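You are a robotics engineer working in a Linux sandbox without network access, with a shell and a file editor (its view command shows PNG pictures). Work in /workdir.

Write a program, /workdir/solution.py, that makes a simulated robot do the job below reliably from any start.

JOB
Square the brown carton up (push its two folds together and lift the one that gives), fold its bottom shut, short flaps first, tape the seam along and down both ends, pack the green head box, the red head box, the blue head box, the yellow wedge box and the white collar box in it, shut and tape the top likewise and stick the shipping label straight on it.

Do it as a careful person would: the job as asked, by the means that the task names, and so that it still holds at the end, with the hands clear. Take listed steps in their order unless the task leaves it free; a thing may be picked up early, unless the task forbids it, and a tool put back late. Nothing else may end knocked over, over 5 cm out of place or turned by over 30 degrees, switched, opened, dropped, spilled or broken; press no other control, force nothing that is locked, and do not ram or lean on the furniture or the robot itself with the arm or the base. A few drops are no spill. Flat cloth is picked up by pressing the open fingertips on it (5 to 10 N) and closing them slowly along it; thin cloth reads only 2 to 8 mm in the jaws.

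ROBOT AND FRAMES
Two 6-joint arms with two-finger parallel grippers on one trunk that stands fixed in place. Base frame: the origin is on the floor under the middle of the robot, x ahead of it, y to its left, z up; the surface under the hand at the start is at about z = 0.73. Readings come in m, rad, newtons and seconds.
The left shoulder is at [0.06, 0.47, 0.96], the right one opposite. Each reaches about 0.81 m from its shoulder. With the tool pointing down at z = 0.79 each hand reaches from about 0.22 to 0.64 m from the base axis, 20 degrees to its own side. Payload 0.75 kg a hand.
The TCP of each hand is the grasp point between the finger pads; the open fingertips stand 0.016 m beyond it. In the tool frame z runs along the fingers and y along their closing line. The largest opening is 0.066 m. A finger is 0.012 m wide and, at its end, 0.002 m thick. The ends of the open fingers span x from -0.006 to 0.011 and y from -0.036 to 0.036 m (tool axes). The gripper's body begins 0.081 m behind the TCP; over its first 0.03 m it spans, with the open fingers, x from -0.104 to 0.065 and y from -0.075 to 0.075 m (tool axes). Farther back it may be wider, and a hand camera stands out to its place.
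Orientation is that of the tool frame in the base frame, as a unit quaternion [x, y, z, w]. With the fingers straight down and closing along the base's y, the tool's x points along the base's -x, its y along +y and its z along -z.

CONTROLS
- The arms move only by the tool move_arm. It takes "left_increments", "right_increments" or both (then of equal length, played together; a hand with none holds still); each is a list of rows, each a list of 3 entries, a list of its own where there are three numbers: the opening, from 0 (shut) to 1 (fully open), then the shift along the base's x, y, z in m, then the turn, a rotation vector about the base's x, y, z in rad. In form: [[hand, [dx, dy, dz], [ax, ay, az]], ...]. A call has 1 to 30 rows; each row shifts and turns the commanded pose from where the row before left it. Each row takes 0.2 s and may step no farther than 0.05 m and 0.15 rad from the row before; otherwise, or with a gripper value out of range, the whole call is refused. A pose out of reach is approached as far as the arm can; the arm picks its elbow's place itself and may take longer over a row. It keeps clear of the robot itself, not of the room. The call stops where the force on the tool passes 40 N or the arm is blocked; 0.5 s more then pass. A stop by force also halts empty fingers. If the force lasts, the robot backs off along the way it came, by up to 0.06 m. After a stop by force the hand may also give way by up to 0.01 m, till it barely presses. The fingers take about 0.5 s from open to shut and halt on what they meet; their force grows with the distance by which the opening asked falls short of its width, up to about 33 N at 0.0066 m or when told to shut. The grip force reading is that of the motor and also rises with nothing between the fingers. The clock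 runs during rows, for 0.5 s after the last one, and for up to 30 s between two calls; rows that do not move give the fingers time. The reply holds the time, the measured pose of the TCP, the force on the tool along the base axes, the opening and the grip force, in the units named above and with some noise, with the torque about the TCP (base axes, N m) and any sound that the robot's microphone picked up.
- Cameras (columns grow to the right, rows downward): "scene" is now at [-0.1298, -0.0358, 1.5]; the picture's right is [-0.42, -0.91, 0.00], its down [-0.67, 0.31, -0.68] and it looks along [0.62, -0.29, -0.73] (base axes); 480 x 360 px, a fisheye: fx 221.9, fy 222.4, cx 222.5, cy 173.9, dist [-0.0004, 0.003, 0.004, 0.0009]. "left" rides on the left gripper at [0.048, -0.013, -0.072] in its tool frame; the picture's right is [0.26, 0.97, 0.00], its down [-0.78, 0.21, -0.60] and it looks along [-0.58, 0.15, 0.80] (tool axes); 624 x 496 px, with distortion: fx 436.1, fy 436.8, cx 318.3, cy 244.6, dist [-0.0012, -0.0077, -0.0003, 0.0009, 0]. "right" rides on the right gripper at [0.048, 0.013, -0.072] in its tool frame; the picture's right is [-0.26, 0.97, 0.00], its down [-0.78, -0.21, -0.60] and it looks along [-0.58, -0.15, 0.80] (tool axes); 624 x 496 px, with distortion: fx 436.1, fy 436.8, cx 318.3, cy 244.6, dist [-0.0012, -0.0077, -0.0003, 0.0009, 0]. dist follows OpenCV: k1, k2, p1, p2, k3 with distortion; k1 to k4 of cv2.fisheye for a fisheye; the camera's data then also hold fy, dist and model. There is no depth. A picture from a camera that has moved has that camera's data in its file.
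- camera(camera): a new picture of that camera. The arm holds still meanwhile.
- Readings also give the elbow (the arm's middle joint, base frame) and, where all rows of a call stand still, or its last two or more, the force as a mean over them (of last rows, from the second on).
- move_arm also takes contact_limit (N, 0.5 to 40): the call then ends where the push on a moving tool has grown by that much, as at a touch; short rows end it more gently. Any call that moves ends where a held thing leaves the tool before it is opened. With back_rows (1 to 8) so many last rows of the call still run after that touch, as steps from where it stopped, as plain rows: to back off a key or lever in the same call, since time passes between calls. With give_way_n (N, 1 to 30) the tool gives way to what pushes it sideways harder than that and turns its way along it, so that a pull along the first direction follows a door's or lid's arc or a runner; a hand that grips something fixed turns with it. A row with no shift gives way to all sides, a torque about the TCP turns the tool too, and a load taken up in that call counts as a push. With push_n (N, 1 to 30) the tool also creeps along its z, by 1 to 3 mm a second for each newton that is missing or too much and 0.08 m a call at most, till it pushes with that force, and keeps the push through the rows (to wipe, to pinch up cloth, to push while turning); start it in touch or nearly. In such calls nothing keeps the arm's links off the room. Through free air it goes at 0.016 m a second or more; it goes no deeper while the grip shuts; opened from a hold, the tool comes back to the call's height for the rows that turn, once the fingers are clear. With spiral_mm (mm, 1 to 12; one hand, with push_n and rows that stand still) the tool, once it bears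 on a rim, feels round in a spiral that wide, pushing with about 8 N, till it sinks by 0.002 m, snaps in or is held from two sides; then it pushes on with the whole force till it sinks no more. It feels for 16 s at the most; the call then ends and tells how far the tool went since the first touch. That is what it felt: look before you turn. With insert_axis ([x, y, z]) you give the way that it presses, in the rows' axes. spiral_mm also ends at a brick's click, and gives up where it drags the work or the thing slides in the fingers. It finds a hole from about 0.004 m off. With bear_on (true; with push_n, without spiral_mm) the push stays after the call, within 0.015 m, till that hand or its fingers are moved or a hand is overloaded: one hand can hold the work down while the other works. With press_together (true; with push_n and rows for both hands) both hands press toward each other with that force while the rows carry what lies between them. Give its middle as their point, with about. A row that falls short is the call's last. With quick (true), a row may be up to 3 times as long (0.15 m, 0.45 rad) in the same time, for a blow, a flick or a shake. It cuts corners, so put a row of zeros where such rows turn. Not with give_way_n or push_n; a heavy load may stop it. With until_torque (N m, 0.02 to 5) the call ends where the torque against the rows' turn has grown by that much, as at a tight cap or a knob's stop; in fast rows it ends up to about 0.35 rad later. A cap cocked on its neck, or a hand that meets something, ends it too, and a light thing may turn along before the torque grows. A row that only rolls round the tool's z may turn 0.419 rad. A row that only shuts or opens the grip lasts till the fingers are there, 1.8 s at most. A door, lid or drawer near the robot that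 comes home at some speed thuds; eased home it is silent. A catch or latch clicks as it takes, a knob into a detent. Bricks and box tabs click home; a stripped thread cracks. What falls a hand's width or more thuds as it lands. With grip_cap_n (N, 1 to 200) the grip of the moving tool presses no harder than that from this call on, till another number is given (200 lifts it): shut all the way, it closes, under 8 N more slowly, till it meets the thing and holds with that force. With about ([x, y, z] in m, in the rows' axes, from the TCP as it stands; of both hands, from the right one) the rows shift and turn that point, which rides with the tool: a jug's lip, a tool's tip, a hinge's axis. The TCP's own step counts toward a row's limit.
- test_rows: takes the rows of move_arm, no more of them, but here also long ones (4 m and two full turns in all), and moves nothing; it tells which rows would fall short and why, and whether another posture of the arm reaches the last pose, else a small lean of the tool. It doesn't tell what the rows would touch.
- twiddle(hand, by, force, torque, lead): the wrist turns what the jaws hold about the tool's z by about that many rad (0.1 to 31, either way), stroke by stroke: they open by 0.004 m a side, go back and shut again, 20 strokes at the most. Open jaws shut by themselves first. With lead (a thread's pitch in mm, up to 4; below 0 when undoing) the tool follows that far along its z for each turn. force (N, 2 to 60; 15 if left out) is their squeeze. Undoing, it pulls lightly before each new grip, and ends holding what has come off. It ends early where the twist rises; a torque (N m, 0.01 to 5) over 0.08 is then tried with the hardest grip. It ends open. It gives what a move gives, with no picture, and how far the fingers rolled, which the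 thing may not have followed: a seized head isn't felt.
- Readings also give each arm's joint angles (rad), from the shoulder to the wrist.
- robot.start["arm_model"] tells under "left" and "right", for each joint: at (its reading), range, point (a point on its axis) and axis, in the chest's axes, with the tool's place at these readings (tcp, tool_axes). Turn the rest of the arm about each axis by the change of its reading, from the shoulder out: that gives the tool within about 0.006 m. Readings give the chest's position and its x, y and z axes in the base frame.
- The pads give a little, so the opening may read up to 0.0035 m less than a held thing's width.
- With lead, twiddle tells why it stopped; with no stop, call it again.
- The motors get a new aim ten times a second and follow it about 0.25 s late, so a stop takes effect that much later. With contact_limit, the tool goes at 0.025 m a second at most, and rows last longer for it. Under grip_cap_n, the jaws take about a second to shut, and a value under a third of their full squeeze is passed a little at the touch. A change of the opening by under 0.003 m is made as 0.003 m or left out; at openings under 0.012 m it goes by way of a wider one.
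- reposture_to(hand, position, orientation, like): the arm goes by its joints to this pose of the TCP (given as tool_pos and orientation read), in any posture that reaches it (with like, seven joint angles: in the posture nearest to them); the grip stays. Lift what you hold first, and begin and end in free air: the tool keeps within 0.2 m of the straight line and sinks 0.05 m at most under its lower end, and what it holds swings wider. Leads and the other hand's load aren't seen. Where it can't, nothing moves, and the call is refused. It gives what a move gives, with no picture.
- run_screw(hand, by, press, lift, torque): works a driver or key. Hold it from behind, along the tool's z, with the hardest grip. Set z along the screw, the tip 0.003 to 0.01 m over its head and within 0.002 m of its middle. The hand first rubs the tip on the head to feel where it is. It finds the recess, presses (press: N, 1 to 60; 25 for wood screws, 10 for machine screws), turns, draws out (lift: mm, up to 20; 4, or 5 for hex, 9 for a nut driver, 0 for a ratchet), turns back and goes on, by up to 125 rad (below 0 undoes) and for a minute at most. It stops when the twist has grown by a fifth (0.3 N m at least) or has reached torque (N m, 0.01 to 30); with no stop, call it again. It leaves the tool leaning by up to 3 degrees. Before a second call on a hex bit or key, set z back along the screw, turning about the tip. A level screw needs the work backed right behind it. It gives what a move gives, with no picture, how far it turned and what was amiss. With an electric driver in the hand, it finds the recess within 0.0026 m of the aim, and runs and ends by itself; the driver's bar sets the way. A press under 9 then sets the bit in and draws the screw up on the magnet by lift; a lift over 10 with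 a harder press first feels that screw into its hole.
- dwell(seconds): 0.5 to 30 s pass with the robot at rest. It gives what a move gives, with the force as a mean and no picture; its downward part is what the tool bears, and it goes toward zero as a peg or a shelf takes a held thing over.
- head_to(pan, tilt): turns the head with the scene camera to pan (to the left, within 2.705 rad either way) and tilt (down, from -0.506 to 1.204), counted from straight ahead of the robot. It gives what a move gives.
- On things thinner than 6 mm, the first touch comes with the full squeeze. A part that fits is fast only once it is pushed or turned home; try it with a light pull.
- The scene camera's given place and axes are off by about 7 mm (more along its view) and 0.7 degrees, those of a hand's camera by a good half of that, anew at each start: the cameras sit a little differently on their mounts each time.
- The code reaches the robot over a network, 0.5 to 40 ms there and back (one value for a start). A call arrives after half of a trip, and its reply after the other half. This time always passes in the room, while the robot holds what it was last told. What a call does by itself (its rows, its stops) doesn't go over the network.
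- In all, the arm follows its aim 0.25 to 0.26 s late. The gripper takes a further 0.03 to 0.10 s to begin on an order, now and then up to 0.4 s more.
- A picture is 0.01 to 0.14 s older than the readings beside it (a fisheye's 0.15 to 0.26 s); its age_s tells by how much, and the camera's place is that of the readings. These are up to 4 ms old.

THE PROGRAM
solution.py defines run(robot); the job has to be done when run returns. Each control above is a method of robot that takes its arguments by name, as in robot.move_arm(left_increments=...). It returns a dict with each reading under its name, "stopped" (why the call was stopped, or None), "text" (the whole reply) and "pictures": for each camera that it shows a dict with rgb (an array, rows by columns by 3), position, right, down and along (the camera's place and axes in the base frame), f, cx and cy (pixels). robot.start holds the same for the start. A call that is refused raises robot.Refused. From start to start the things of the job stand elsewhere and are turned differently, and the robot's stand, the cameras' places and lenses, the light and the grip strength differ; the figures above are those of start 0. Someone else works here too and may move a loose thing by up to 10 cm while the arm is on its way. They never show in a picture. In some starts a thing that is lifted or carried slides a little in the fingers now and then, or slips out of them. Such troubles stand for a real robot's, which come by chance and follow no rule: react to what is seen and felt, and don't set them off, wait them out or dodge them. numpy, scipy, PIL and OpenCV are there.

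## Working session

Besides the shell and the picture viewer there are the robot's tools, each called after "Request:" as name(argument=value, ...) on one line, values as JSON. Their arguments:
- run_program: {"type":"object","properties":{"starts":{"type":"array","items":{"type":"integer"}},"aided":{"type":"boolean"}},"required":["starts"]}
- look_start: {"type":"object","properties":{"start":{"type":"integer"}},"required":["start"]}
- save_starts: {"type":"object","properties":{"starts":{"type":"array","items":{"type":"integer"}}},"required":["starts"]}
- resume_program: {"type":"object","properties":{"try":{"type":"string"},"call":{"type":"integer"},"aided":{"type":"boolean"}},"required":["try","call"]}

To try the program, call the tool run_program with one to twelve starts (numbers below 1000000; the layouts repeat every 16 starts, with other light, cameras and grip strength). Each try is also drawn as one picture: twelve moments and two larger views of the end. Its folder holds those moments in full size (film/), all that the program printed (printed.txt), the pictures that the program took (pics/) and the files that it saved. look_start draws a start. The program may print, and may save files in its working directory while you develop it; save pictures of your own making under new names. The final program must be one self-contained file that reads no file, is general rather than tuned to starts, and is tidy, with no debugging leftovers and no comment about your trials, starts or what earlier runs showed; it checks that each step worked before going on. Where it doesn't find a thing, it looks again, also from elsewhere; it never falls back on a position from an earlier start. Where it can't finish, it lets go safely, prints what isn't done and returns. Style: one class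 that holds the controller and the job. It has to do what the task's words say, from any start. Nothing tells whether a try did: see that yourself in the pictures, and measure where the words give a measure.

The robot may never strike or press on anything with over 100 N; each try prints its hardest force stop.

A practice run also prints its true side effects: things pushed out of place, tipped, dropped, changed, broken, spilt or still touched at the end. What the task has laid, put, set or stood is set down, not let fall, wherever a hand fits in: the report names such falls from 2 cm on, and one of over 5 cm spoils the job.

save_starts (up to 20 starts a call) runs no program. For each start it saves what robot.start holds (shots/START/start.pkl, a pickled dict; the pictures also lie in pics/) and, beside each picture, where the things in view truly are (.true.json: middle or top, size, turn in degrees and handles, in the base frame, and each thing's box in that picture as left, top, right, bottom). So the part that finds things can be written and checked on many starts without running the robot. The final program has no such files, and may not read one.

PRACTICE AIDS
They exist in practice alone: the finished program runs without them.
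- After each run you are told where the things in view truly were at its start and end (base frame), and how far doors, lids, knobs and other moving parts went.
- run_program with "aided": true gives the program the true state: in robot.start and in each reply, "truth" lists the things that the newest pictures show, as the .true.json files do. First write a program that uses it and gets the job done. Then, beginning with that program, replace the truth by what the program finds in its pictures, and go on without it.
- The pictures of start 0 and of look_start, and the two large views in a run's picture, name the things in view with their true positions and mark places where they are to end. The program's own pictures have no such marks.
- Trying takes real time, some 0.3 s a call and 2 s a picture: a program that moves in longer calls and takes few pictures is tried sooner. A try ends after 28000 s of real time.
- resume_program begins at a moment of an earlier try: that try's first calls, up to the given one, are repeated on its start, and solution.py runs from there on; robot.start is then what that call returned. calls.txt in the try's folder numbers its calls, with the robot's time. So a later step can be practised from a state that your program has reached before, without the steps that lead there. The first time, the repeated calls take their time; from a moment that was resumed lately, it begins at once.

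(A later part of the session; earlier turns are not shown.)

```bash
cd /workdir && cat src/30_vis.py src/50_see.py
```

```text
# Vision. A view is a picture with its camera's data; a layer is a colour's name with the parts that have it.

def project(view, camera, points):
    c, d = apply(inverse(camera), points), view['dist']
    if view['model'] == 'fisheye':
        r = np.hypot(c[:, 0], c[:, 1]) + 1e-12
        t = np.arctan2(r, c[:, 2])
        xy = c[:, :2] * (t * (1 + d[0] * t ** 2 + d[1] * t ** 4 + d[2] * t ** 6 + d[3] * t ** 8) / r)[:, None]
    else:
        u, v = (c[:, :2] / np.maximum(c[:, 2:], 1e-3)).T
        r2 = np.minimum(u * u + v * v, 2.)
        k = 1 + d[0] * r2 + d[1] * r2 ** 2 + d[4] * r2 ** 3
        bend = np.clip([2 * d[2] * u * v + d[3] * (r2 + 2 * u * u), d[2] * (r2 + 2 * v * v) + 2 * d[3] * u * v], -.1, .1)
        xy = np.column_stack([u * k, v * k]) + bend.T
    return xy * view['focal'] + view['middle']


def sample(image, pixels):
    return map_coordinates(image, [pixels[..., 1], pixels[..., 0]], order=1)


def disc(radius):
    return cv2.getStructuringElement(cv2.MORPH_ELLIPSE, (2 * radius + 1,) * 2)


def chroma(view):
    """Logarithms of red over blue, of green over both, and of the brightness."""
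    r, g, b = np.log(cv2.GaussianBlur(view['rgb'], (0, 0), .8) + 4).transpose(2, 0, 1)
    return np.array([r - b, g - (r + b) / 2, np.maximum(np.maximum(r, g), b)])


def table_grid(step, height):
    x, y = np.mgrid[.15:.72:step, -.8:.48:step]
    return np.dstack([x, y, np.full(x.shape, height)])


def mat_colour(views):
    """The chroma of the mat, which is the bluest large patch on the table."""
    found = []
    for view in views:
        pixels = project(view, view['pose'], table_grid(.005, TABLE)[10:-20, 25:-31].reshape(-1, 3))
        found.append(np.column_stack([sample(channel, pixels) for channel in chroma(view)]))
    found = np.vstack(found)
    found = found[found[:, 2] > np.percentile(found[found[:, 2] > 0, 2], 75) - .8]
    mat = np.percentile(found, 15, axis=0)
    for _ in range(5):
        mat = np.median(found[np.abs(found[:, 0] - mat[0]) < .08], axis=0)
    return mat


def left_edge(view, mat):
    """How far the table reaches to the left."""
    grid = table_grid(.005, TABLE)[30:90]
    pixels = project(view, view['pose'], grid.reshape(-1, 3))
    warm, green, bright = (sample(channel, pixels).reshape(grid.shape[:2]) for channel in chroma(view) - mat[:, None, None])
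    on_top = cv2.morphologyEx(np.uint8((np.abs(warm) < .12) & (np.abs(green) < .1) & (bright > -.8)), cv2.MORPH_OPEN, disc(2))
    return np.percentile((grid[..., 1] * on_top).max(1), 40)


def colour_maps(view, mat):
    """For each colour, how surely each pixel has it."""
    warm, green, bright = chroma(view) - mat[:, None, None].astype(np.float32)
    yellowish = green - np.maximum(.16, .28 * warm - .15)
    reddish = -green - .1 * warm - .03
    neutral = ((warm - .15) / .15, (.55 - warm) / .15, (.15 - np.abs(green)) / .1)
    tests = {'brown': ((warm - .58) / .3, -reddish / .1, -yellowish / .1),
             'tape': ((warm - 1.1) / .2, -reddish / .1, -yellowish / .1),
             'yellow': ((warm - .8) / .4, yellowish / .1),
             'red': ((warm - .65) / .4, reddish / .15),
             'green': ((green - .25) / .25, (.65 - warm) / .2),
             'blue': ((-.2 - warm) / .2,),
             'plain': ((warm - .1) / .15, *neutral[1:]),
             'white': (*neutral, (bright + .45) / .3),
             'paper': (*neutral, (bright - .2) / .3),
             'grey': ((warm - .1) / .15, *neutral[1:], (np.abs(bright + .1) - .3) / .2),
             'dark': ((warm + .1) / .1, (1. - warm) / .2, (.2 - np.abs(green)) / .1, (-.65 - bright) / .2)}
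    maps = {name: np.clip(.5 + np.minimum.reduce(terms), 0, 1) for name, terms in tests.items()}
    for name in (*BOXES, 'paper'):  # closes the gaps that the lettering leaves
        maps[name] = cv2.morphologyEx(maps[name], cv2.MORPH_CLOSE, disc(4))
    return maps


def contours(view, camera, parts, step):
    """Each part's outline as a polygon whose points lie at a share of the way between two numbered corners."""
    found, first = [], 0
    for part in parts:
        local = apply(inverse(camera), part)
        if local[:, 2].min() > .02:
            ring = cv2.convexHull((local[:, :2] / local[:, 2:]).astype(np.float32), returnPoints=False).ravel()
            after = np.roll(ring, -1)
            counts = np.maximum(1, np.linalg.norm(part[ring] - part[after], axis=1) / step).astype(int)
            a, b, n = np.repeat(ring, counts), np.repeat(after, counts), np.repeat(counts, counts)
            share = (np.arange(len(n)) - np.repeat(np.cumsum(counts) - counts, counts)) / n
            polygon = project(view, camera, part[a] + share[:, None] * (part[b] - part[a]))
            found.append((polygon, a + first, b + first, share + .5 / n))
        first += len(part)
    return found


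def paint(view, outlines):
    mask = np.zeros(view['rgb'].shape[:2], np.uint8)
    for polygon, *_ in outlines:
        cv2.fillConvexPoly(mask, np.round(np.clip(polygon, -9000, 9000) * 16).astype(np.int32), 1, shift=4)
    return mask


def hidden(view, parts, rim=0):
    """The view with the pixels that show these parts, and a rim round them, to be ignored."""
    mask = cv2.dilate(paint(view, contours(view, view['pose'], parts, .06)), disc(rim))
    return {**view, 'blind': np.maximum(view['blind'], mask)}


def cover(view, layers):
    """How many pixels of the layers have their colour, how many can be seen, and how many of it lie just outside."""
    inside = seen = outside = 0.
    for colour, parts in layers:
        mask = paint(view, contours(view, view['pose'], parts, .06))
        x, y, w, h = cv2.boundingRect(mask)
        window = np.s_[max(y - 8, 0):y + h + 8, max(x - 8, 0):x + w + 8]
        mask, clear = mask[window], 1 - view['blind'][window]
        found = view['colours'][colour][window] * clear
        inside += (found * mask).sum()
        seen += (clear * mask).sum()
        outside += (found * (cv2.dilate(mask, disc(6)) - mask)).sum()
    return inside, seen, outside


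def match(view, layers):
    """The layers' agreement with the view, from 0 to 1."""
    inside, seen, outside = cover(view, layers)
    return inside / (seen + outside + 30)


def search(views, model, start, spans, rounds=4):
    """Scans one parameter after the other for the layers that cover most of their colour and least else."""
    def score(x):
        return sum(2.3 * inside - seen for inside, seen, _ in (cover(view, model(x)) for view in views))

    x = np.array(start, float)
    for scale in .55 ** np.arange(rounds):
        for step in np.diag(spans)[np.nonzero(spans)]:
            x = max((x + step * scale * k / 3 for k in (0, 1, -1, 2, -2, 3, -3)), key=score)
    return x


def find_edges(view, camera, layers, reach):
    """Where the layers' outlines are seen: two corners, the share between them, the pixel and the normal."""
    found, first = [(np.zeros(0, int), np.zeros(0, int), np.zeros(0), np.zeros((0, 2)), np.zeros((0, 2)))], 0
    along = np.arange(-reach - 4., reach + 5.)
    for colour, parts in layers:
        outlines = contours(view, camera, parts, .006)
        first, base = first + sum(map(len, parts)), first
        if not outlines:
            continue
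        mask = paint(view, outlines).astype(np.float32)
        pixel, a, b, share = (np.concatenate(column) for column in zip(*outlines))
        run = np.vstack([np.roll(polygon, -1, 0) - polygon for polygon, *_ in outlines])
        pixel, normal = pixel + run / 2, run[:, ::-1] * [1, -1] / (np.linalg.norm(run, axis=1)[:, None] + 1e-9)
        keep = np.nonzero((sample(mask, pixel - 3 * normal) > .9) & (sample(mask, pixel + 3 * normal) < .1))[0]
        line = pixel[keep, None] + normal[keep, None] * along[:, None]
        level, clear = sample(view['colours'][colour], line), sample(1 - view['blind'], line) > .9
        windows = [np.lib.stride_tricks.sliding_window_view(v, 9, axis=1) for v in (level, clear)]
        drop = windows[0] @ np.array([1, 1, 1, 1, 0, -1, -1, -1, -1]) / 4 * windows[1].all(2)
        best = (drop * (1 - .3 * np.abs(along[4:-4]) / reach)).argmax(1)
        sure = drop[np.arange(len(keep)), best] > .45
        keep, best = keep[sure], best[sure]
        line = pixel[keep, None] + normal[keep, None] * (along[best + 4, None] + np.arange(-3, 4))[..., None]
        rgb = np.dstack([sample(view['rgb'][..., c], line) for c in range(3)])
        contrast = rgb[:, :1] - rgb[:, -1:]
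        filled = np.clip(((rgb - rgb[:, -1:]) * contrast).sum(2) / ((contrast ** 2).sum(2) + 1), 0, 1).sum(1)
        found.append((a[keep] + base, b[keep] + base, share[keep],
                      line[:, 3] + normal[keep] * (filled - 3.5)[:, None], normal[keep]))
    return [np.concatenate(column) for column in zip(*found)]


def fit(views, model, start, spread, reaches=(12, 7, 4, 3), cameras=None):
    """Fits the outlines of model(x) to the edges in the views; cameras(x) gives their poses if these are sought too.

    Returns the parameters, their uncertainty and the number of edge points that agree in each view.
    """
    def poses(x):
        return cameras(x) if cameras else [view['pose'] for view in views]

    def misses(x):
        corners = np.vstack([part for _, parts in model(x) for part in parts])
        return [((project(view, camera, corners[a] + share[:, None] * (corners[b] - corners[a])) - pixel) * normal).sum(1)
                for view, camera, (a, b, share, pixel, normal) in zip(views, poses(x), edges)]

    x, spread = np.array(start, float), np.array(spread, float)
    for reach in reaches:
        edges = [find_edges(view, camera, model(x), reach) for view, camera in zip(views, poses(x))]
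        miss = np.concatenate(misses(x))
        slope = np.column_stack([(np.concatenate(misses(x + step * 1e-3)) - miss) * 1e3 for step in np.diag(spread)])
        scale, step = max(reach / 3, 1.), np.zeros(len(x))
        for _ in range(6):
            weight = 1 / (1 + ((miss + slope @ step) / scale) ** 2) ** 2 / (2 * scale) ** 2
            certainty = slope.T @ (slope * weight[:, None]) + np.eye(len(x))
            step = -np.linalg.solve(certainty, slope.T @ (weight * miss) + (x - start) / spread)
        x += step * spread
    return x, np.sqrt(np.diag(np.linalg.inv(certainty))) * spread, [int((np.abs(m) < 1.5).sum()) for m in misses(x)]


def blobs(view, colour, height, inner, outer, count):
    """Places on the table where a disc is most of that colour and a ring round it least."""
    grid = table_grid(.004, height)
    pixels = project(view, view['pose'], grid.reshape(-1, 3))
    top = sample(view['colours'][colour] * (1 - view['blind']), pixels).reshape(grid.shape[:2])
    radius = np.hypot(*np.mgrid[-outer - .016:outer + .018:.004, -outer - .016:outer + .018:.004])
    core, ring = radius < inner, np.abs(radius - outer - .008) < .008
    score = cv2.filter2D(top, -1, core / core.sum() - ring / ring.sum())
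    for _ in range(count):
        best = np.unravel_index(score.argmax(), score.shape)
        if score[best] < .2:
            return
        yield grid[best][:2]
        score[np.linalg.norm(grid - grid[best], axis=2) < outer] = 0


def camera_pose(view, offsets, mount):
    frame = view['read']
    if 'joints' in view:
        frame = forward(view['camera'], view['joints'] + offsets) @ frame
    return nudged(frame, mount)


def require(condition, failure):
    if not condition:
        raise RuntimeError(failure)


PLINTH = slab((.27, 1.3, .1), (.04, 0, .78))
BODY = [region((-1, -.6, 0), (.175, .6, .83)), region((-1, -.2, 0), (-.03, .2, 1.7))]
BODY_ROOM = .012  # the robot refuses to be sent closer to its own body
FURNITURE = [*BODY, bounds(pose((.63, -.42, TABLE), ry(17)), [slab((.2, .58, .28), (.1, 0, .14))])]  # with the leaflet
GUN_HEAD = slab((.07, .07, .058), (.213, -.015, GUN_HEIGHT))
# By what a thing is first told: a colour, its height, the radii of a disc within it and of one round it, the
# disc's middle in the thing's axes, and the headings to try.
SIGNS = {'carton': ('brown', .008, .11, .22, (-.075, 0), range(45, 136, 9)),
         'gun': ('red', .055, .03, .042, ROLL[:2], range(-180, 180, 10)),
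         'label': ('paper', FEEDER[2], .03, .07, (0, 0), range(-80, 81, 10)),
         **{name: (name, .016, .02, .06, (0, 0), range(0, 180, 12)) for name in BOXES}}
TITLES = {'carton': 'carton', 'gun': 'tape gun', 'label': 'label', **{name: name + ' box' for name in BOXES}}

# Where the work is done.
HEAD = {'pan': -.4, 'tilt': 1.}
PARKED = {'left': pose((.3, .55, 1.05), aim(0)), 'right': pose((.22, -.7, 1.05), aim(-50))}
SURVEY = {'right': ((.37, -.2), [(-30, 15, 60), (60, 45, -150), (90, 45, 120), (-60, 45, -150), (-180, 30, 90)]),
          'left': ((.38, .03), [(-180, 15, -60), (-120, 45, -120), (30, 45, 150), (-30, 30, -90), (-90, 45, 150)])}
LOOKOUTS = [('right', (.32, -.62)), ('left', (.45, .25)), ('left', (.42, 0)), ('right', (.47, -.25)), ('right', (.5, -.55))]
WORK_AREA = [region((.1, -.46, 0), (x, y, 1)) for x, y in ((.335, .19), (.385, .15), (.43, .115), (.475, .04))]
SQUARING, FOLDING = np.array([[.335, -.145, 92], [.33, -.075, 98]])
TAPING, PACKING = np.array([[.297, -.23, 103], [.297, -.075, 92]])
OPEN_CARTON = bounds(flat(PACKING), [slab((LENGTH, .28, .16), UP * .08)])
GUN_GRIP, GUN_SWING = pose((.054, 0, -.003), aim(0, 10)), 28
GUN_HELD = inverse(pose((.049, 0, -.005), aim(0, 37.5)))  # swung in the fingers till it rests on the hand's camera
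GUN_BALLS = np.array([[x, 0, 0, .016] for x in (-.055, -.03, 0, .03, .06)]
                     + [[*(ROLL + rz(a) @ (.03, 0, z)), .027] for a in range(0, 360, 60) for z in (-.008, .008)]
                     + [[.2, -.02, z, .022] for z in (-.015, .015)] + [[*ROLLER[:2], z, .014] for z in (-.018, 0, .018)])
GUN_REST = np.array([.33, -.65, 0])
# Where the left fingertips hold the carton down for the tape, and the directions from which they may do so.
ON_BOTH_FLAPS = .07, 0, [(180, 45), (180, 50), (180, 40)]
ON_FAR_FLAP = .09, -.05, [(136, 68, 0), (139, 65, 0), (142, 66, -15), (145, 62, -40)]
NUDGING = ('right', 28, 0), ('right', 22, 0), ('left', 50, 0), ('left', 50, 12), ('left', 48, 20)  # tilt and lean
BRACING = (-3, 20, 45, 90), (0, 5.5, 6, 0)  # a flap's angle, and the force that then keeps the empty carton in place
PACKING_TILT = 20
GRIP_HEIGHTS = {'green': .022, 'red': .022, 'blue': .031, 'yellow': .022, 'white': .022}
# Where each box goes: how far to the left and from the seam, how it leans as it is let down, and how high it lies.
LANES = {'green': (.018, .052, 20, 0), 'red': (.018, -.0505, -20, 0), 'blue': (.018, 0, 0, 0),
         'yellow': (.025, .047, 17, .028), 'white': (.025, -.044, -15, .031)}
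HAND_LANE = .01  # how far to the left the fingers go down
CONTENTS = slab((.14, .135, .07), (.018, 0, -.008))
PEELING = ((.045, .002), (0, -.002), (.002, .01), (.009, .025), (.021, .045), (.04, .065), (.05, .095))
LAYING = ((-.024, .1, 18), (-.022, .06, 18), (-.009, .035, 20), (-.001, .012, 24), (.06, .012, 25))
# The flat carton's corner as it opens, and the force on its folds.
PUSHES = ((2, 8), (2, 16), (2, 22), (2.5, 26), (3.5, 26), (6, 26), (10, 22), (15, 18), (22, 15), (32, 12), (45, 10),
          (50, 9), (65, 8), (85, 7))

    # Seeing.

    def look(self, camera):
        picture = self.robot.camera(camera=camera)['pictures'][camera]
        zoom = 2 if camera == 'scene' else 1
        view = {'camera': camera, 'model': picture['model'], 'dist': picture['dist'],
                'rgb': cv2.resize(picture['rgb'].astype(np.float32), None, fx=zoom, fy=zoom),
                'focal': np.array([picture['f'], picture['fy']]) * zoom,
                'middle': (np.array([picture['cx'], picture['cy']]) + .5) * zoom - .5,
                'read': pose(picture['position'], np.column_stack([picture[k] for k in ('right', 'down', 'along')]))}
        if camera != 'scene':
            q = self.joints(camera)
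            view['read'] = inverse(forward(camera, q)) @ view['read']
            view['joints'] = q + self.error(camera, q) - self.offsets[camera]
        view['pose'] = camera_pose(view, self.offsets.get(camera), self.mounts[camera])
        if camera in self.mats:
            self.classify(view)
        return view

    def classify(self, view):
        """Adds the colours to a view, and the pixels in which the robot itself may be in the way."""
        camera = view['camera']
        view['colours'] = colour_maps(view, self.mats[camera])
        blind = np.zeros(view['rgb'].shape[:2], np.uint8)
        for hand in HANDS:
            points, radii = arm_balls(hand, self.joints(hand) + self.offsets[hand], hand_balls(self.width(hand)))
            depths = (points - view['pose'][:3, 3]) @ view['pose'][:3, 2]
            for pixel, depth, radius in zip(project(view, view['pose'], points), depths, radii):
                if hand != camera and depth > .05 and np.abs(pixel).max() < 3000:
                    cv2.circle(blind, pixel.astype(int).tolist(), int(view['focal'][0] * (radius + .015) / depth), 1, -1)
        dark, plain = (np.uint8(view['colours'][name] > .5) for name in ('dark', 'plain'))
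        if camera == 'scene':
            blind |= cv2.dilate(paint(view, contours(view, view['pose'], [PLINTH], .1)), disc(6))
            blind &= cv2.dilate(cv2.morphologyEx(dark | plain, cv2.MORPH_OPEN, disc(2)), disc(3))
        else:
            blind = cv2.dilate(cv2.morphologyEx(dark, cv2.MORPH_OPEN, disc(6)), disc(2))
        view['blind'] = blind.astype(np.float32)

    def peer(self, hand, point, distance=.25):
        """Takes a hand's camera to where it looks at a point as steeply as it can; returns that view."""
        toward = bearing(point - SHOULDER[hand])
        poses = [eye_at(hand, point, distance, aim(toward + turn, tilt)) for tilt in (-5, 10, 25) for turn in (0, 30, -30)]
        self.grip[hand] = 1.
        self.go(hand, max(poses, key=lambda frame: min(self.ease(hand, [frame], self.obstacles(), JAW), .15)))
        return self.look(hand)

    def carton_pose(self, place, corner):
        """The carton's middle; its x runs along the long walls to the left."""
        if self.lying:
            return lying_pose(place, corner)
        return flat(place, TABLE + HEIGHT / 2 + (FLAP if self.lower[0] < 45 else .002))

    def rim(self):
        return shifted(self.carton_pose(self.places['carton'], self.corner), UP * HEIGHT / 2)

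    def layers(self, name, place):
        """How a thing looks that lies at a place."""
        if name == 'carton':
            parts = carton_parts(self.corner, self.upper, self.lower)
            return [('brown', placed(self.carton_pose(place, self.corner), parts))]
        if name == 'gun':
            return gun_layers(flat(place, TABLE + GUN_HEIGHT))
        return feeder_layers(place) if name == 'label' else box_layers(name, self.sizes[name], place)

    def outline(self, name, place):
        frame = flat(place)
        parts = [part for _, parts in self.layers(name, place) for part in placed(inverse(frame), parts)]
        return bounds(frame, parts + [GUN_HEAD] * (name == 'gun'))

    def obstacles(self, *ignored):
        return FURNITURE + [self.outline(name, place) for name, place in self.places.items() if name not in ignored]

    def without_lookalikes(self, view, name):
        confusing = name == 'white' and 'label' in self.places
        return hidden(view, self.layers('label', self.places['label'])[1][1]) if confusing else view

    def spot(self, view, name):
        """Seeks a thing all over the table in one view; returns its place or None."""
        colour, height, inner, outer, middle, headings = SIGNS[name]
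        view = self.without_lookalikes(view, name)

        def model(place):
            return self.layers(name, place)

        found = []
        for blob in blobs(view, colour, TABLE + height, inner, outer, 5):
            trials = [np.r_[blob - rz(h)[:2, :2] @ middle, h] for h in headings]
            place = search([view], model, max(trials, key=lambda p: match(view, model(p))), (inner / 2, inner / 2, 15), 3)
            place = fit([view], model, place, (.01, .01, 10))[0]
            found.append((match(view, model(place)), place))
        score, place = max(found, key=lambda item: item[0], default=(0, None))
        return place if score > .5 else None

    def refind(self, view, name, within=.15):
        """Corrects a thing's place by one view; tells whether the thing was seen."""
        def model(place):
            return self.layers(name, place)

        view = self.without_lookalikes(view, name)
        place = search([view], model, self.places[name], (.012, .012, 9), 3)
        place = fit([view], model, place, (.01, .01, 10))[0]
        score = match(view, model(place))
        other = self.spot(view, name) if score < .9 else None
        if other is not None and np.hypot(*(other - place)[:2]) < within and match(view, model(other)) > score + .03:
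            place, score = other, match(view, model(other))
        if score > .55:
            self.places[name] = place
        return score > .55

    def see_stance(self, view, name):
        """Finds from near by on which of its faces a box lies."""
        def trial(size, turn):
            model = partial(box_layers, name, size)
            start = self.places[name] + np.r_[ray[:2] / ray[2] * (size[2] - self.sizes[name][2]) / 2, turn]
            place, _, (edges,) = fit([view], model, search([view], model, start, (.015, .015, 20)), (.01, .01, 10), (20, 12, 7, 4, 3))
            points = sum(len(polygon) for polygon, *_ in contours(view, view['pose'], model(place)[0][1], .006))
            return match(view, model(place)) + .5 * edges / (points + 1), size, place

        view, (length, width, height) = self.without_lookalikes(view, name), BOXES[name]
        ray = view['pose'][:3, 3] - apply(flat(self.places[name]), UP * self.sizes[name][2] / 2)
        others = {(length, width, height), (length, height, width), (width, height, length)} - {self.sizes[name]}
        score, size, place = max((trial(size, turn) for size in others for turn in range(0, 180, 30)), key=lambda t: t[0])
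        print('#stance', name, round(trial(self.sizes[name], 0)[0], 2), round(score, 2), size)
        if score > max(trial(self.sizes[name], 0)[0] + .08, 1.1):
            self.sizes[name], self.places[name] = size, place

    def seek(self, name):
        """Looks for a thing with the head, then with each hand, till it is found."""
        for hand, point in [(None, None), ('scene', None), *LOOKOUTS]:
            if hand == 'scene':
                self.park()
            elif hand:
                self.park(OTHER[hand])
            view = self.peer(hand, np.r_[point, TABLE], .4) if point else self.look('scene')
            if name in self.places:
                if self.refind(view, name, within=1):
                    return
            elif (place := self.spot(view, name)) is not None:
                self.places[name] = place
                return
        raise RuntimeError(f'the {TITLES[name]} is not to be seen')

    def see_carton(self, doubt=.015, corner=2., flaps=0., views=None):
        """Measures the carton's place, corner and upper long flaps, given how far each may be from what is expected."""
        def model(x):
            return [('brown', placed(self.carton_pose(x[:3], x[3]), carton_parts(x[3], x[4:], self.lower)))]

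        views = views or [self.look('scene')]
        if self.packed:
            others = [CONTENTS] if self.seat is None else placed(self.seat, [slab((.15, .11, .002), UP * HEIGHT / 2)])
            views = [hidden(view, placed(self.carton_pose(self.places['carton'], self.corner), others)) for view in views]
        if self.lower[0] > 45:  # the taped bottom keeps it square
            self.corner, corner = 90., 0.
        spread = np.r_[doubt, doubt, min(doubt * 400, 25), corner, flaps, 0, flaps, 0]
        x = search(views, model, np.r_[self.places['carton'], self.corner, self.upper], spread, 3)
        x = np.where(spread, fit(views, model, x, spread + 1e-3)[0], x)
        self.places['carton'], self.corner, self.upper = x[:3], x[3], x[4:]
        return match(views[0], model(x))

    def check_carton(self, failure):
        """Measures the standing carton where it should be, and if it is not there, all round."""
        if self.see_carton() < .8:
            self.inspect_carton(failure)

    def inspect_carton(self, failure):
        """Finds the standing carton and how its long flaps stand, with the head and from its left end."""
        if self.see_carton() < .8:
            self.park()
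            any(self.see_carton(doubt, corner=6) > .75 for doubt in (.06, .015, .14, .015))
        self.grip['left'] = 1.
        ends = [eye_at('left', self.rim()[:3, 3], .33, self.rim()[:3, :3] @ aim(180 + turn, 28)) for turn in (0, -20, 20, -45, 45)]
        ends.append(PARKED['left'])
        self.go('left', max(ends, key=lambda frame: min(self.ease('left', [frame], self.obstacles(), JAW), .02)))
        views, loose = [self.look('scene'), self.look('left')], not self.taped.any()
        for doubt, flaps in (.05, 45), (.02, 30):
            self.see_carton(doubt, flaps=flaps * loose, views=views)
        if loose:
            self.upper[[0, 2]] = [SPRUNG_BACK if angle > 38 else angle for angle in self.upper[[0, 2]]]
        require(self.see_carton(.008, views=views) > .75, failure)

    def calibrate(self, views):
        """Fits the joints' offsets, the cameras' mounts and the things' places to the views, all at once."""
        names = [name for name in ('carton', *BOXES) if name in self.places]
        cameras = [*HANDS, 'scene']
        mount = [.004] * 3 + [.007] * 3
        spread = np.r_[np.tile(np.radians([1, 1, 1, 3, 2, 3]), 2), mount, mount, [.007] * 3 + [.012] * 3,
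                       np.tile([.0008] * 3 + [.003] * 3, len(views)), np.tile([.03, .03, 15], len(names))]
        start = np.r_[np.zeros(30 + 6 * len(views)), np.concatenate([self.places[name] for name in names])]

        def places(x):
            return dict(zip(names, x[-3 * len(names):].reshape(-1, 3)))

        def model(x):
            return [layer for name, place in places(x).items() for layer in self.layers(name, place)]

        def poses(x):
            rows = x[:30 + 6 * len(views)].reshape(-1, 6)
            return [nudged(camera_pose(view, rows[cameras.index(view['camera'])], rows[2 + cameras.index(view['camera'])]),
                           own * (view['camera'] != 'scene')) for view, own in zip(views, rows[5:])]

        x, _, counts = fit(views, model, start, spread, (70, 50, 30, 18, 10, 6, 4, 3), poses)
        self.offsets = dict(zip(HANDS, x[:12].reshape(2, 6)))
        self.mounts = dict(zip(cameras, x[12:30].reshape(3, 6)))
        self.places.update(places(x))
        for view, camera in zip(views, poses(x)):
            view['pose'] = camera
        for hand in HANDS:
            self.goal[hand] = self.tool(hand)
        return counts
```

```bash
cd /workdir && for r in 099 100; do for d in runs/${r}_*; do grep -B1 -h "^== nudged" $d/printed.txt | grep see | head -1 | sed -E 's/.*true\(([^)]*)\).*err\(([^)]*)\).*/\1 | \2/'; done; done; cat dev/dr.py | head -40; sed -n 1,60p src/10_geom.py; cat src/20_kin.py | sed -n 60,132p
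```

```text
301 -232 780 h101 c87 t0 | -3 -1 0 h0
297 -231 780 h101 c88 t0 | -3 3 0 h0
302 -228 780 h101 c88 t0 | -4 -3 0 h-0
297 -228 780 h101 c87 t0 | -3 0 -0 h-0
304 -234 780 h100 c88 t0 | -6 3 0 h0
295 -232 780 h101 c87 t0 | -4 4 -0 h1
296 -231 780 h101 c87 t0 | -3 2 0 h-0
298 -230 780 h101 c87 t0 | -2 -0 0 h0
299 -238 780 h99 c88 t0 | 3 7 -0 h1
304 -230 780 h103 c89 t0 | -7 0 0 h-1
297 -232 780 h102 c87 t0 | -3 2 -0 h-0
303 -224 780 h101 c88 t0 | -5 -3 0 h-0
295 -232 780 h100 c87 t0 | 1 3 0 h0
283 -236 780 h101 c87 t0 | 5 4 -0 h0
291 -235 780 h101 c87 t0 | 3 2 0 h0
300 -226 780 h101 c87 t0 | -4 -2 0 h-0
"""ideal-kinematics stand-in: python3 dev/dr.py [v]"""
import sys,re,os,io,contextlib; sys.dont_write_bytecode=True; sys.path.insert(0,'/workdir/dev')
import h; from h import *
class Dry:
    class Refused(Exception): pass
    def __init__(s): s.start=s.state=pickle.load(open('/workdir/shots/0/start.pkl','rb')); s.worst={}; s.t=0; s.last=.022
    def bind(s,J): s.J=J; s.state=dict(J.reply,heard='rip'); s.cmd=dict(J.sent); s.state.pop('truth',None)
    def q(s,h): return np.delete(np.array(s.state[h+'_joint angles']),2)
    def put(s,h,T,q):
        J=s.J; s.state=dict(s.state); s.cmd[h]=T
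        q2=q-(J.order(h,q,J.push[h])-q+J.error(h,q)); T=forward(h,q2)@inverse(forward(h,q))@T
        s.state[h+'_tool_pos']=T[:3,3]; s.state[h+'_orientation']=Rotation.from_matrix(T[:3,:3]).as_quat(); s.state[h+'_joint angles']=np.insert(q2,2,0); s.state[h+'_wrist_force']=-J.push[h]; s.state['stopped']=None; s.state['text']=''; s.state['time_s']=round(s.t)
    def move_arm(s,**kw):
        s.t+=.5+.2*max(len(kw.get(h+'_increments',[])) for h in HANDS)
        where='/'.join(f'{f.name}:{f.lineno}' for f in traceback.extract_stack() if 'real' in f.filename and f.name not in('play','move','glide','send'))
        for h in HANDS:
            for i,(g,d,a) in enumerate(kw.get(h+'_increments',[])):
                assert np.linalg.norm(d)<=.05 and np.linalg.norm(a)<=.15 and 0<=g<=1,(g,d,a)
                T=moved(s.cmd[h],np.r_[d,a]); q0=s.q(h); q=solve(h,T,q0)
                assert q is not None and margin(q)>-.05,('DRY out of reach',where,h,i,T[:3,3],None if q is None else np.degrees(q).round())
                m=min(margin(q),abs(q[4])-.1)
                if m<.1 and m<s.worst.get((where,h),(9,))[0]: s.worst[where,h]=(round(m,2),np.degrees(q).round())
                if np.abs(q-q0).max()>.6: print('DRY jump',where,h,np.degrees(q0).round(),np.degrees(q).round())
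                s.put(h,T,q); s.state[h+'_width']=max(g*.066,s.between(h) if g==0 else 0)
        return s.state
    def between(s,h):
        J=s.J; p=s.cmd[h][:3,3]
        if len(J.load[h]): return s.last
        for k,q in J.places.items():
            if k in BOXES and np.linalg.norm(p-np.r_[q[:2],.75])<.035: s.last=J.sizes[k][1]; return s.last
            if k=='gun' and np.linalg.norm(p-np.r_[q[:2],.755])<.07: s.last=.022; return .022
        return 0
    def reposture_to(s,hand,position,orientation,like):
        T=pose(position,Rotation.from_quat(orientation).as_matrix()); s.put(hand,T,solve(hand,T,np.delete(like,2))); return s.state
    def dwell(s,**kw): s.t+=kw['seconds']; return s.state
    def head_to(s,**kw): return s.state
if __name__=='__main__':
    os.makedirs('/tmp/dry',exist_ok=True); os.chdir('/tmp/dry'); h.DRY=True; import x
    D=Dry(); b=io.StringIO()
    try:


# Geometry.

def unit(v):
    return np.asarray(v, float) / np.linalg.norm(v)


def cos(degrees):
    return math.cos(math.radians(degrees))


def sin(degrees):
    return math.sin(math.radians(degrees))


def rx(a):
    return np.array([[1, 0, 0], [0, cos(a), -sin(a)], [0, sin(a), cos(a)]])


def ry(a):
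    return np.array([[cos(a), 0, sin(a)], [0, 1, 0], [-sin(a), 0, cos(a)]])


def rz(a):
    return np.array([[cos(a), -sin(a), 0], [sin(a), cos(a), 0], [0, 0, 1]])


def rotvec(matrix):
    return Rotation.from_matrix(matrix).as_rotvec()


def rotation(vector):
    return cv2.Rodrigues(np.array(vector, float))[0]


def wrap(angle, period=360):
    return (angle + period / 2) % period - period / 2


def pose(position=(0, 0, 0), axes=None):
    frame = np.eye(4)
    frame[:3, 3] = position
    if axes is not None:
        frame[:3, :3] = axes
    return frame


def turned(axes):
    return pose(axes=axes)


def flat(place, height=TABLE):
    """The pose of a place on the table, given as x, y and heading."""
    return pose([place[0], place[1], height], rz(place[2]))


def bearing(vector):
    return math.degrees(math.atan2(vector[1], vector[0]))



def hand_balls(opening):
    finger = FINGER_BALLS + [0, opening / 2, 0, 0]
    return np.vstack([finger, finger * [1, -1, 1, 1], PALM_BALLS])


def arm_balls(hand, q, balls):
    """Middles and radii of balls that cover the arm, with the given ones at its tool."""
    tool, points, _ = chain(hand, q)
    shoulder, elbow, wrist = points[::2]
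    shares = np.arange(6)[:, None] / 6
    middles = [apply(tool, balls[:, :3]), elbow + shares * (wrist - elbow), shoulder + shares[4:] * (elbow - shoulder)]
    return np.vstack(middles), np.r_[balls[:, 3], .055, .045, .04, .04, .04, .04, .05, .05]


def distances(points, boxes):
    """The signed distance from each point to the nearest of the boxes."""
    frames, halves = np.array([frame for frame, _ in boxes]), np.array([half for _, half in boxes])
    excess = np.abs((points - frames[:, None, :3, 3]) @ frames[:, :3, :3]) - halves[:, None]
    return (np.linalg.norm(np.maximum(excess, 0), axis=2) + np.minimum(excess.max(2), 0)).min(0)


def clearance(hand, q, opening, boxes):
    points, radii = arm_balls(hand, q, hand_balls(opening))
    return (distances(points, boxes) - radii).min()


def plan(start, goal, gap, room):
    """Joint-space waypoints whose gap to the surroundings is room, and near the ends as wide as they allow."""
    ends = ((start, gap(start)), (goal, gap(goal)))
    random = np.random.default_rng(0)

    def apart(a, b):
        return np.linalg.norm((a - b) * STRIDE, axis=-1)

    def free(a, b):
        steps = np.linspace(a, b, int(apart(a, b) / .03) + 2)[1:]
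        return all(gap(q) >= min(room, *(g - .002 + .08 * apart(q, end) for end, g in ends)) for q in steps)

    if free(start, goal):
        return [start, goal]
    trees = ([[start]], [[goal]])
    for attempt in range(2000):
        q = start + (goal - start) * random.random() + random.normal(size=6) * (.25 + attempt * .001) / STRIDE ** .5
        q = np.clip(q, LIMITS[:, 0] + .1, LIMITS[:, 1] - .1)
        if abs(q[4]) < .3 or q[4] * start[4] < 0 and q[4] * goal[4] < 0 or margin(q) < 0:
            continue
        halves = []
        for tree in trees:
            branch = tree[apart(np.array([b[-1] for b in tree]), q).argmin()]
            short = branch[-1] + (q - branch[-1]) * min(1, .15 / apart(branch[-1], q))
            if free(branch[-1], q):
                tree.append(branch + [q])
                halves.append(tree[-1])
            elif abs(short[4]) > .15 and free(branch[-1], short):
                tree.append(branch + [short])
        if len(halves) == 2:
            break
    else:
        return None
    way = halves[0] + halves[1][-2::-1]
    for _ in range(25):
        (i, u), (j, v) = (divmod(share, 1) for share in np.sort(random.random(2)) * (len(way) - 1))
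        i, j = int(i), int(j)
        a, b = way[i] + u * (way[i + 1] - way[i]), way[j] + v * (way[j + 1] - way[j])
        if i < j and min(abs(a[4]), abs(b[4])) > .15 and free(a, b):
            way = way[:i + 1] + [a, b] + way[j + 1:]
    kept = [0]
    while kept[-1] < len(way) - 1:
        i = kept[-1]
        kept.append(next((j for j in range(len(way) - 1, i + 1, -1) if free(way[i], way[j])), i + 1))
    return [way[i] for i in kept]
```

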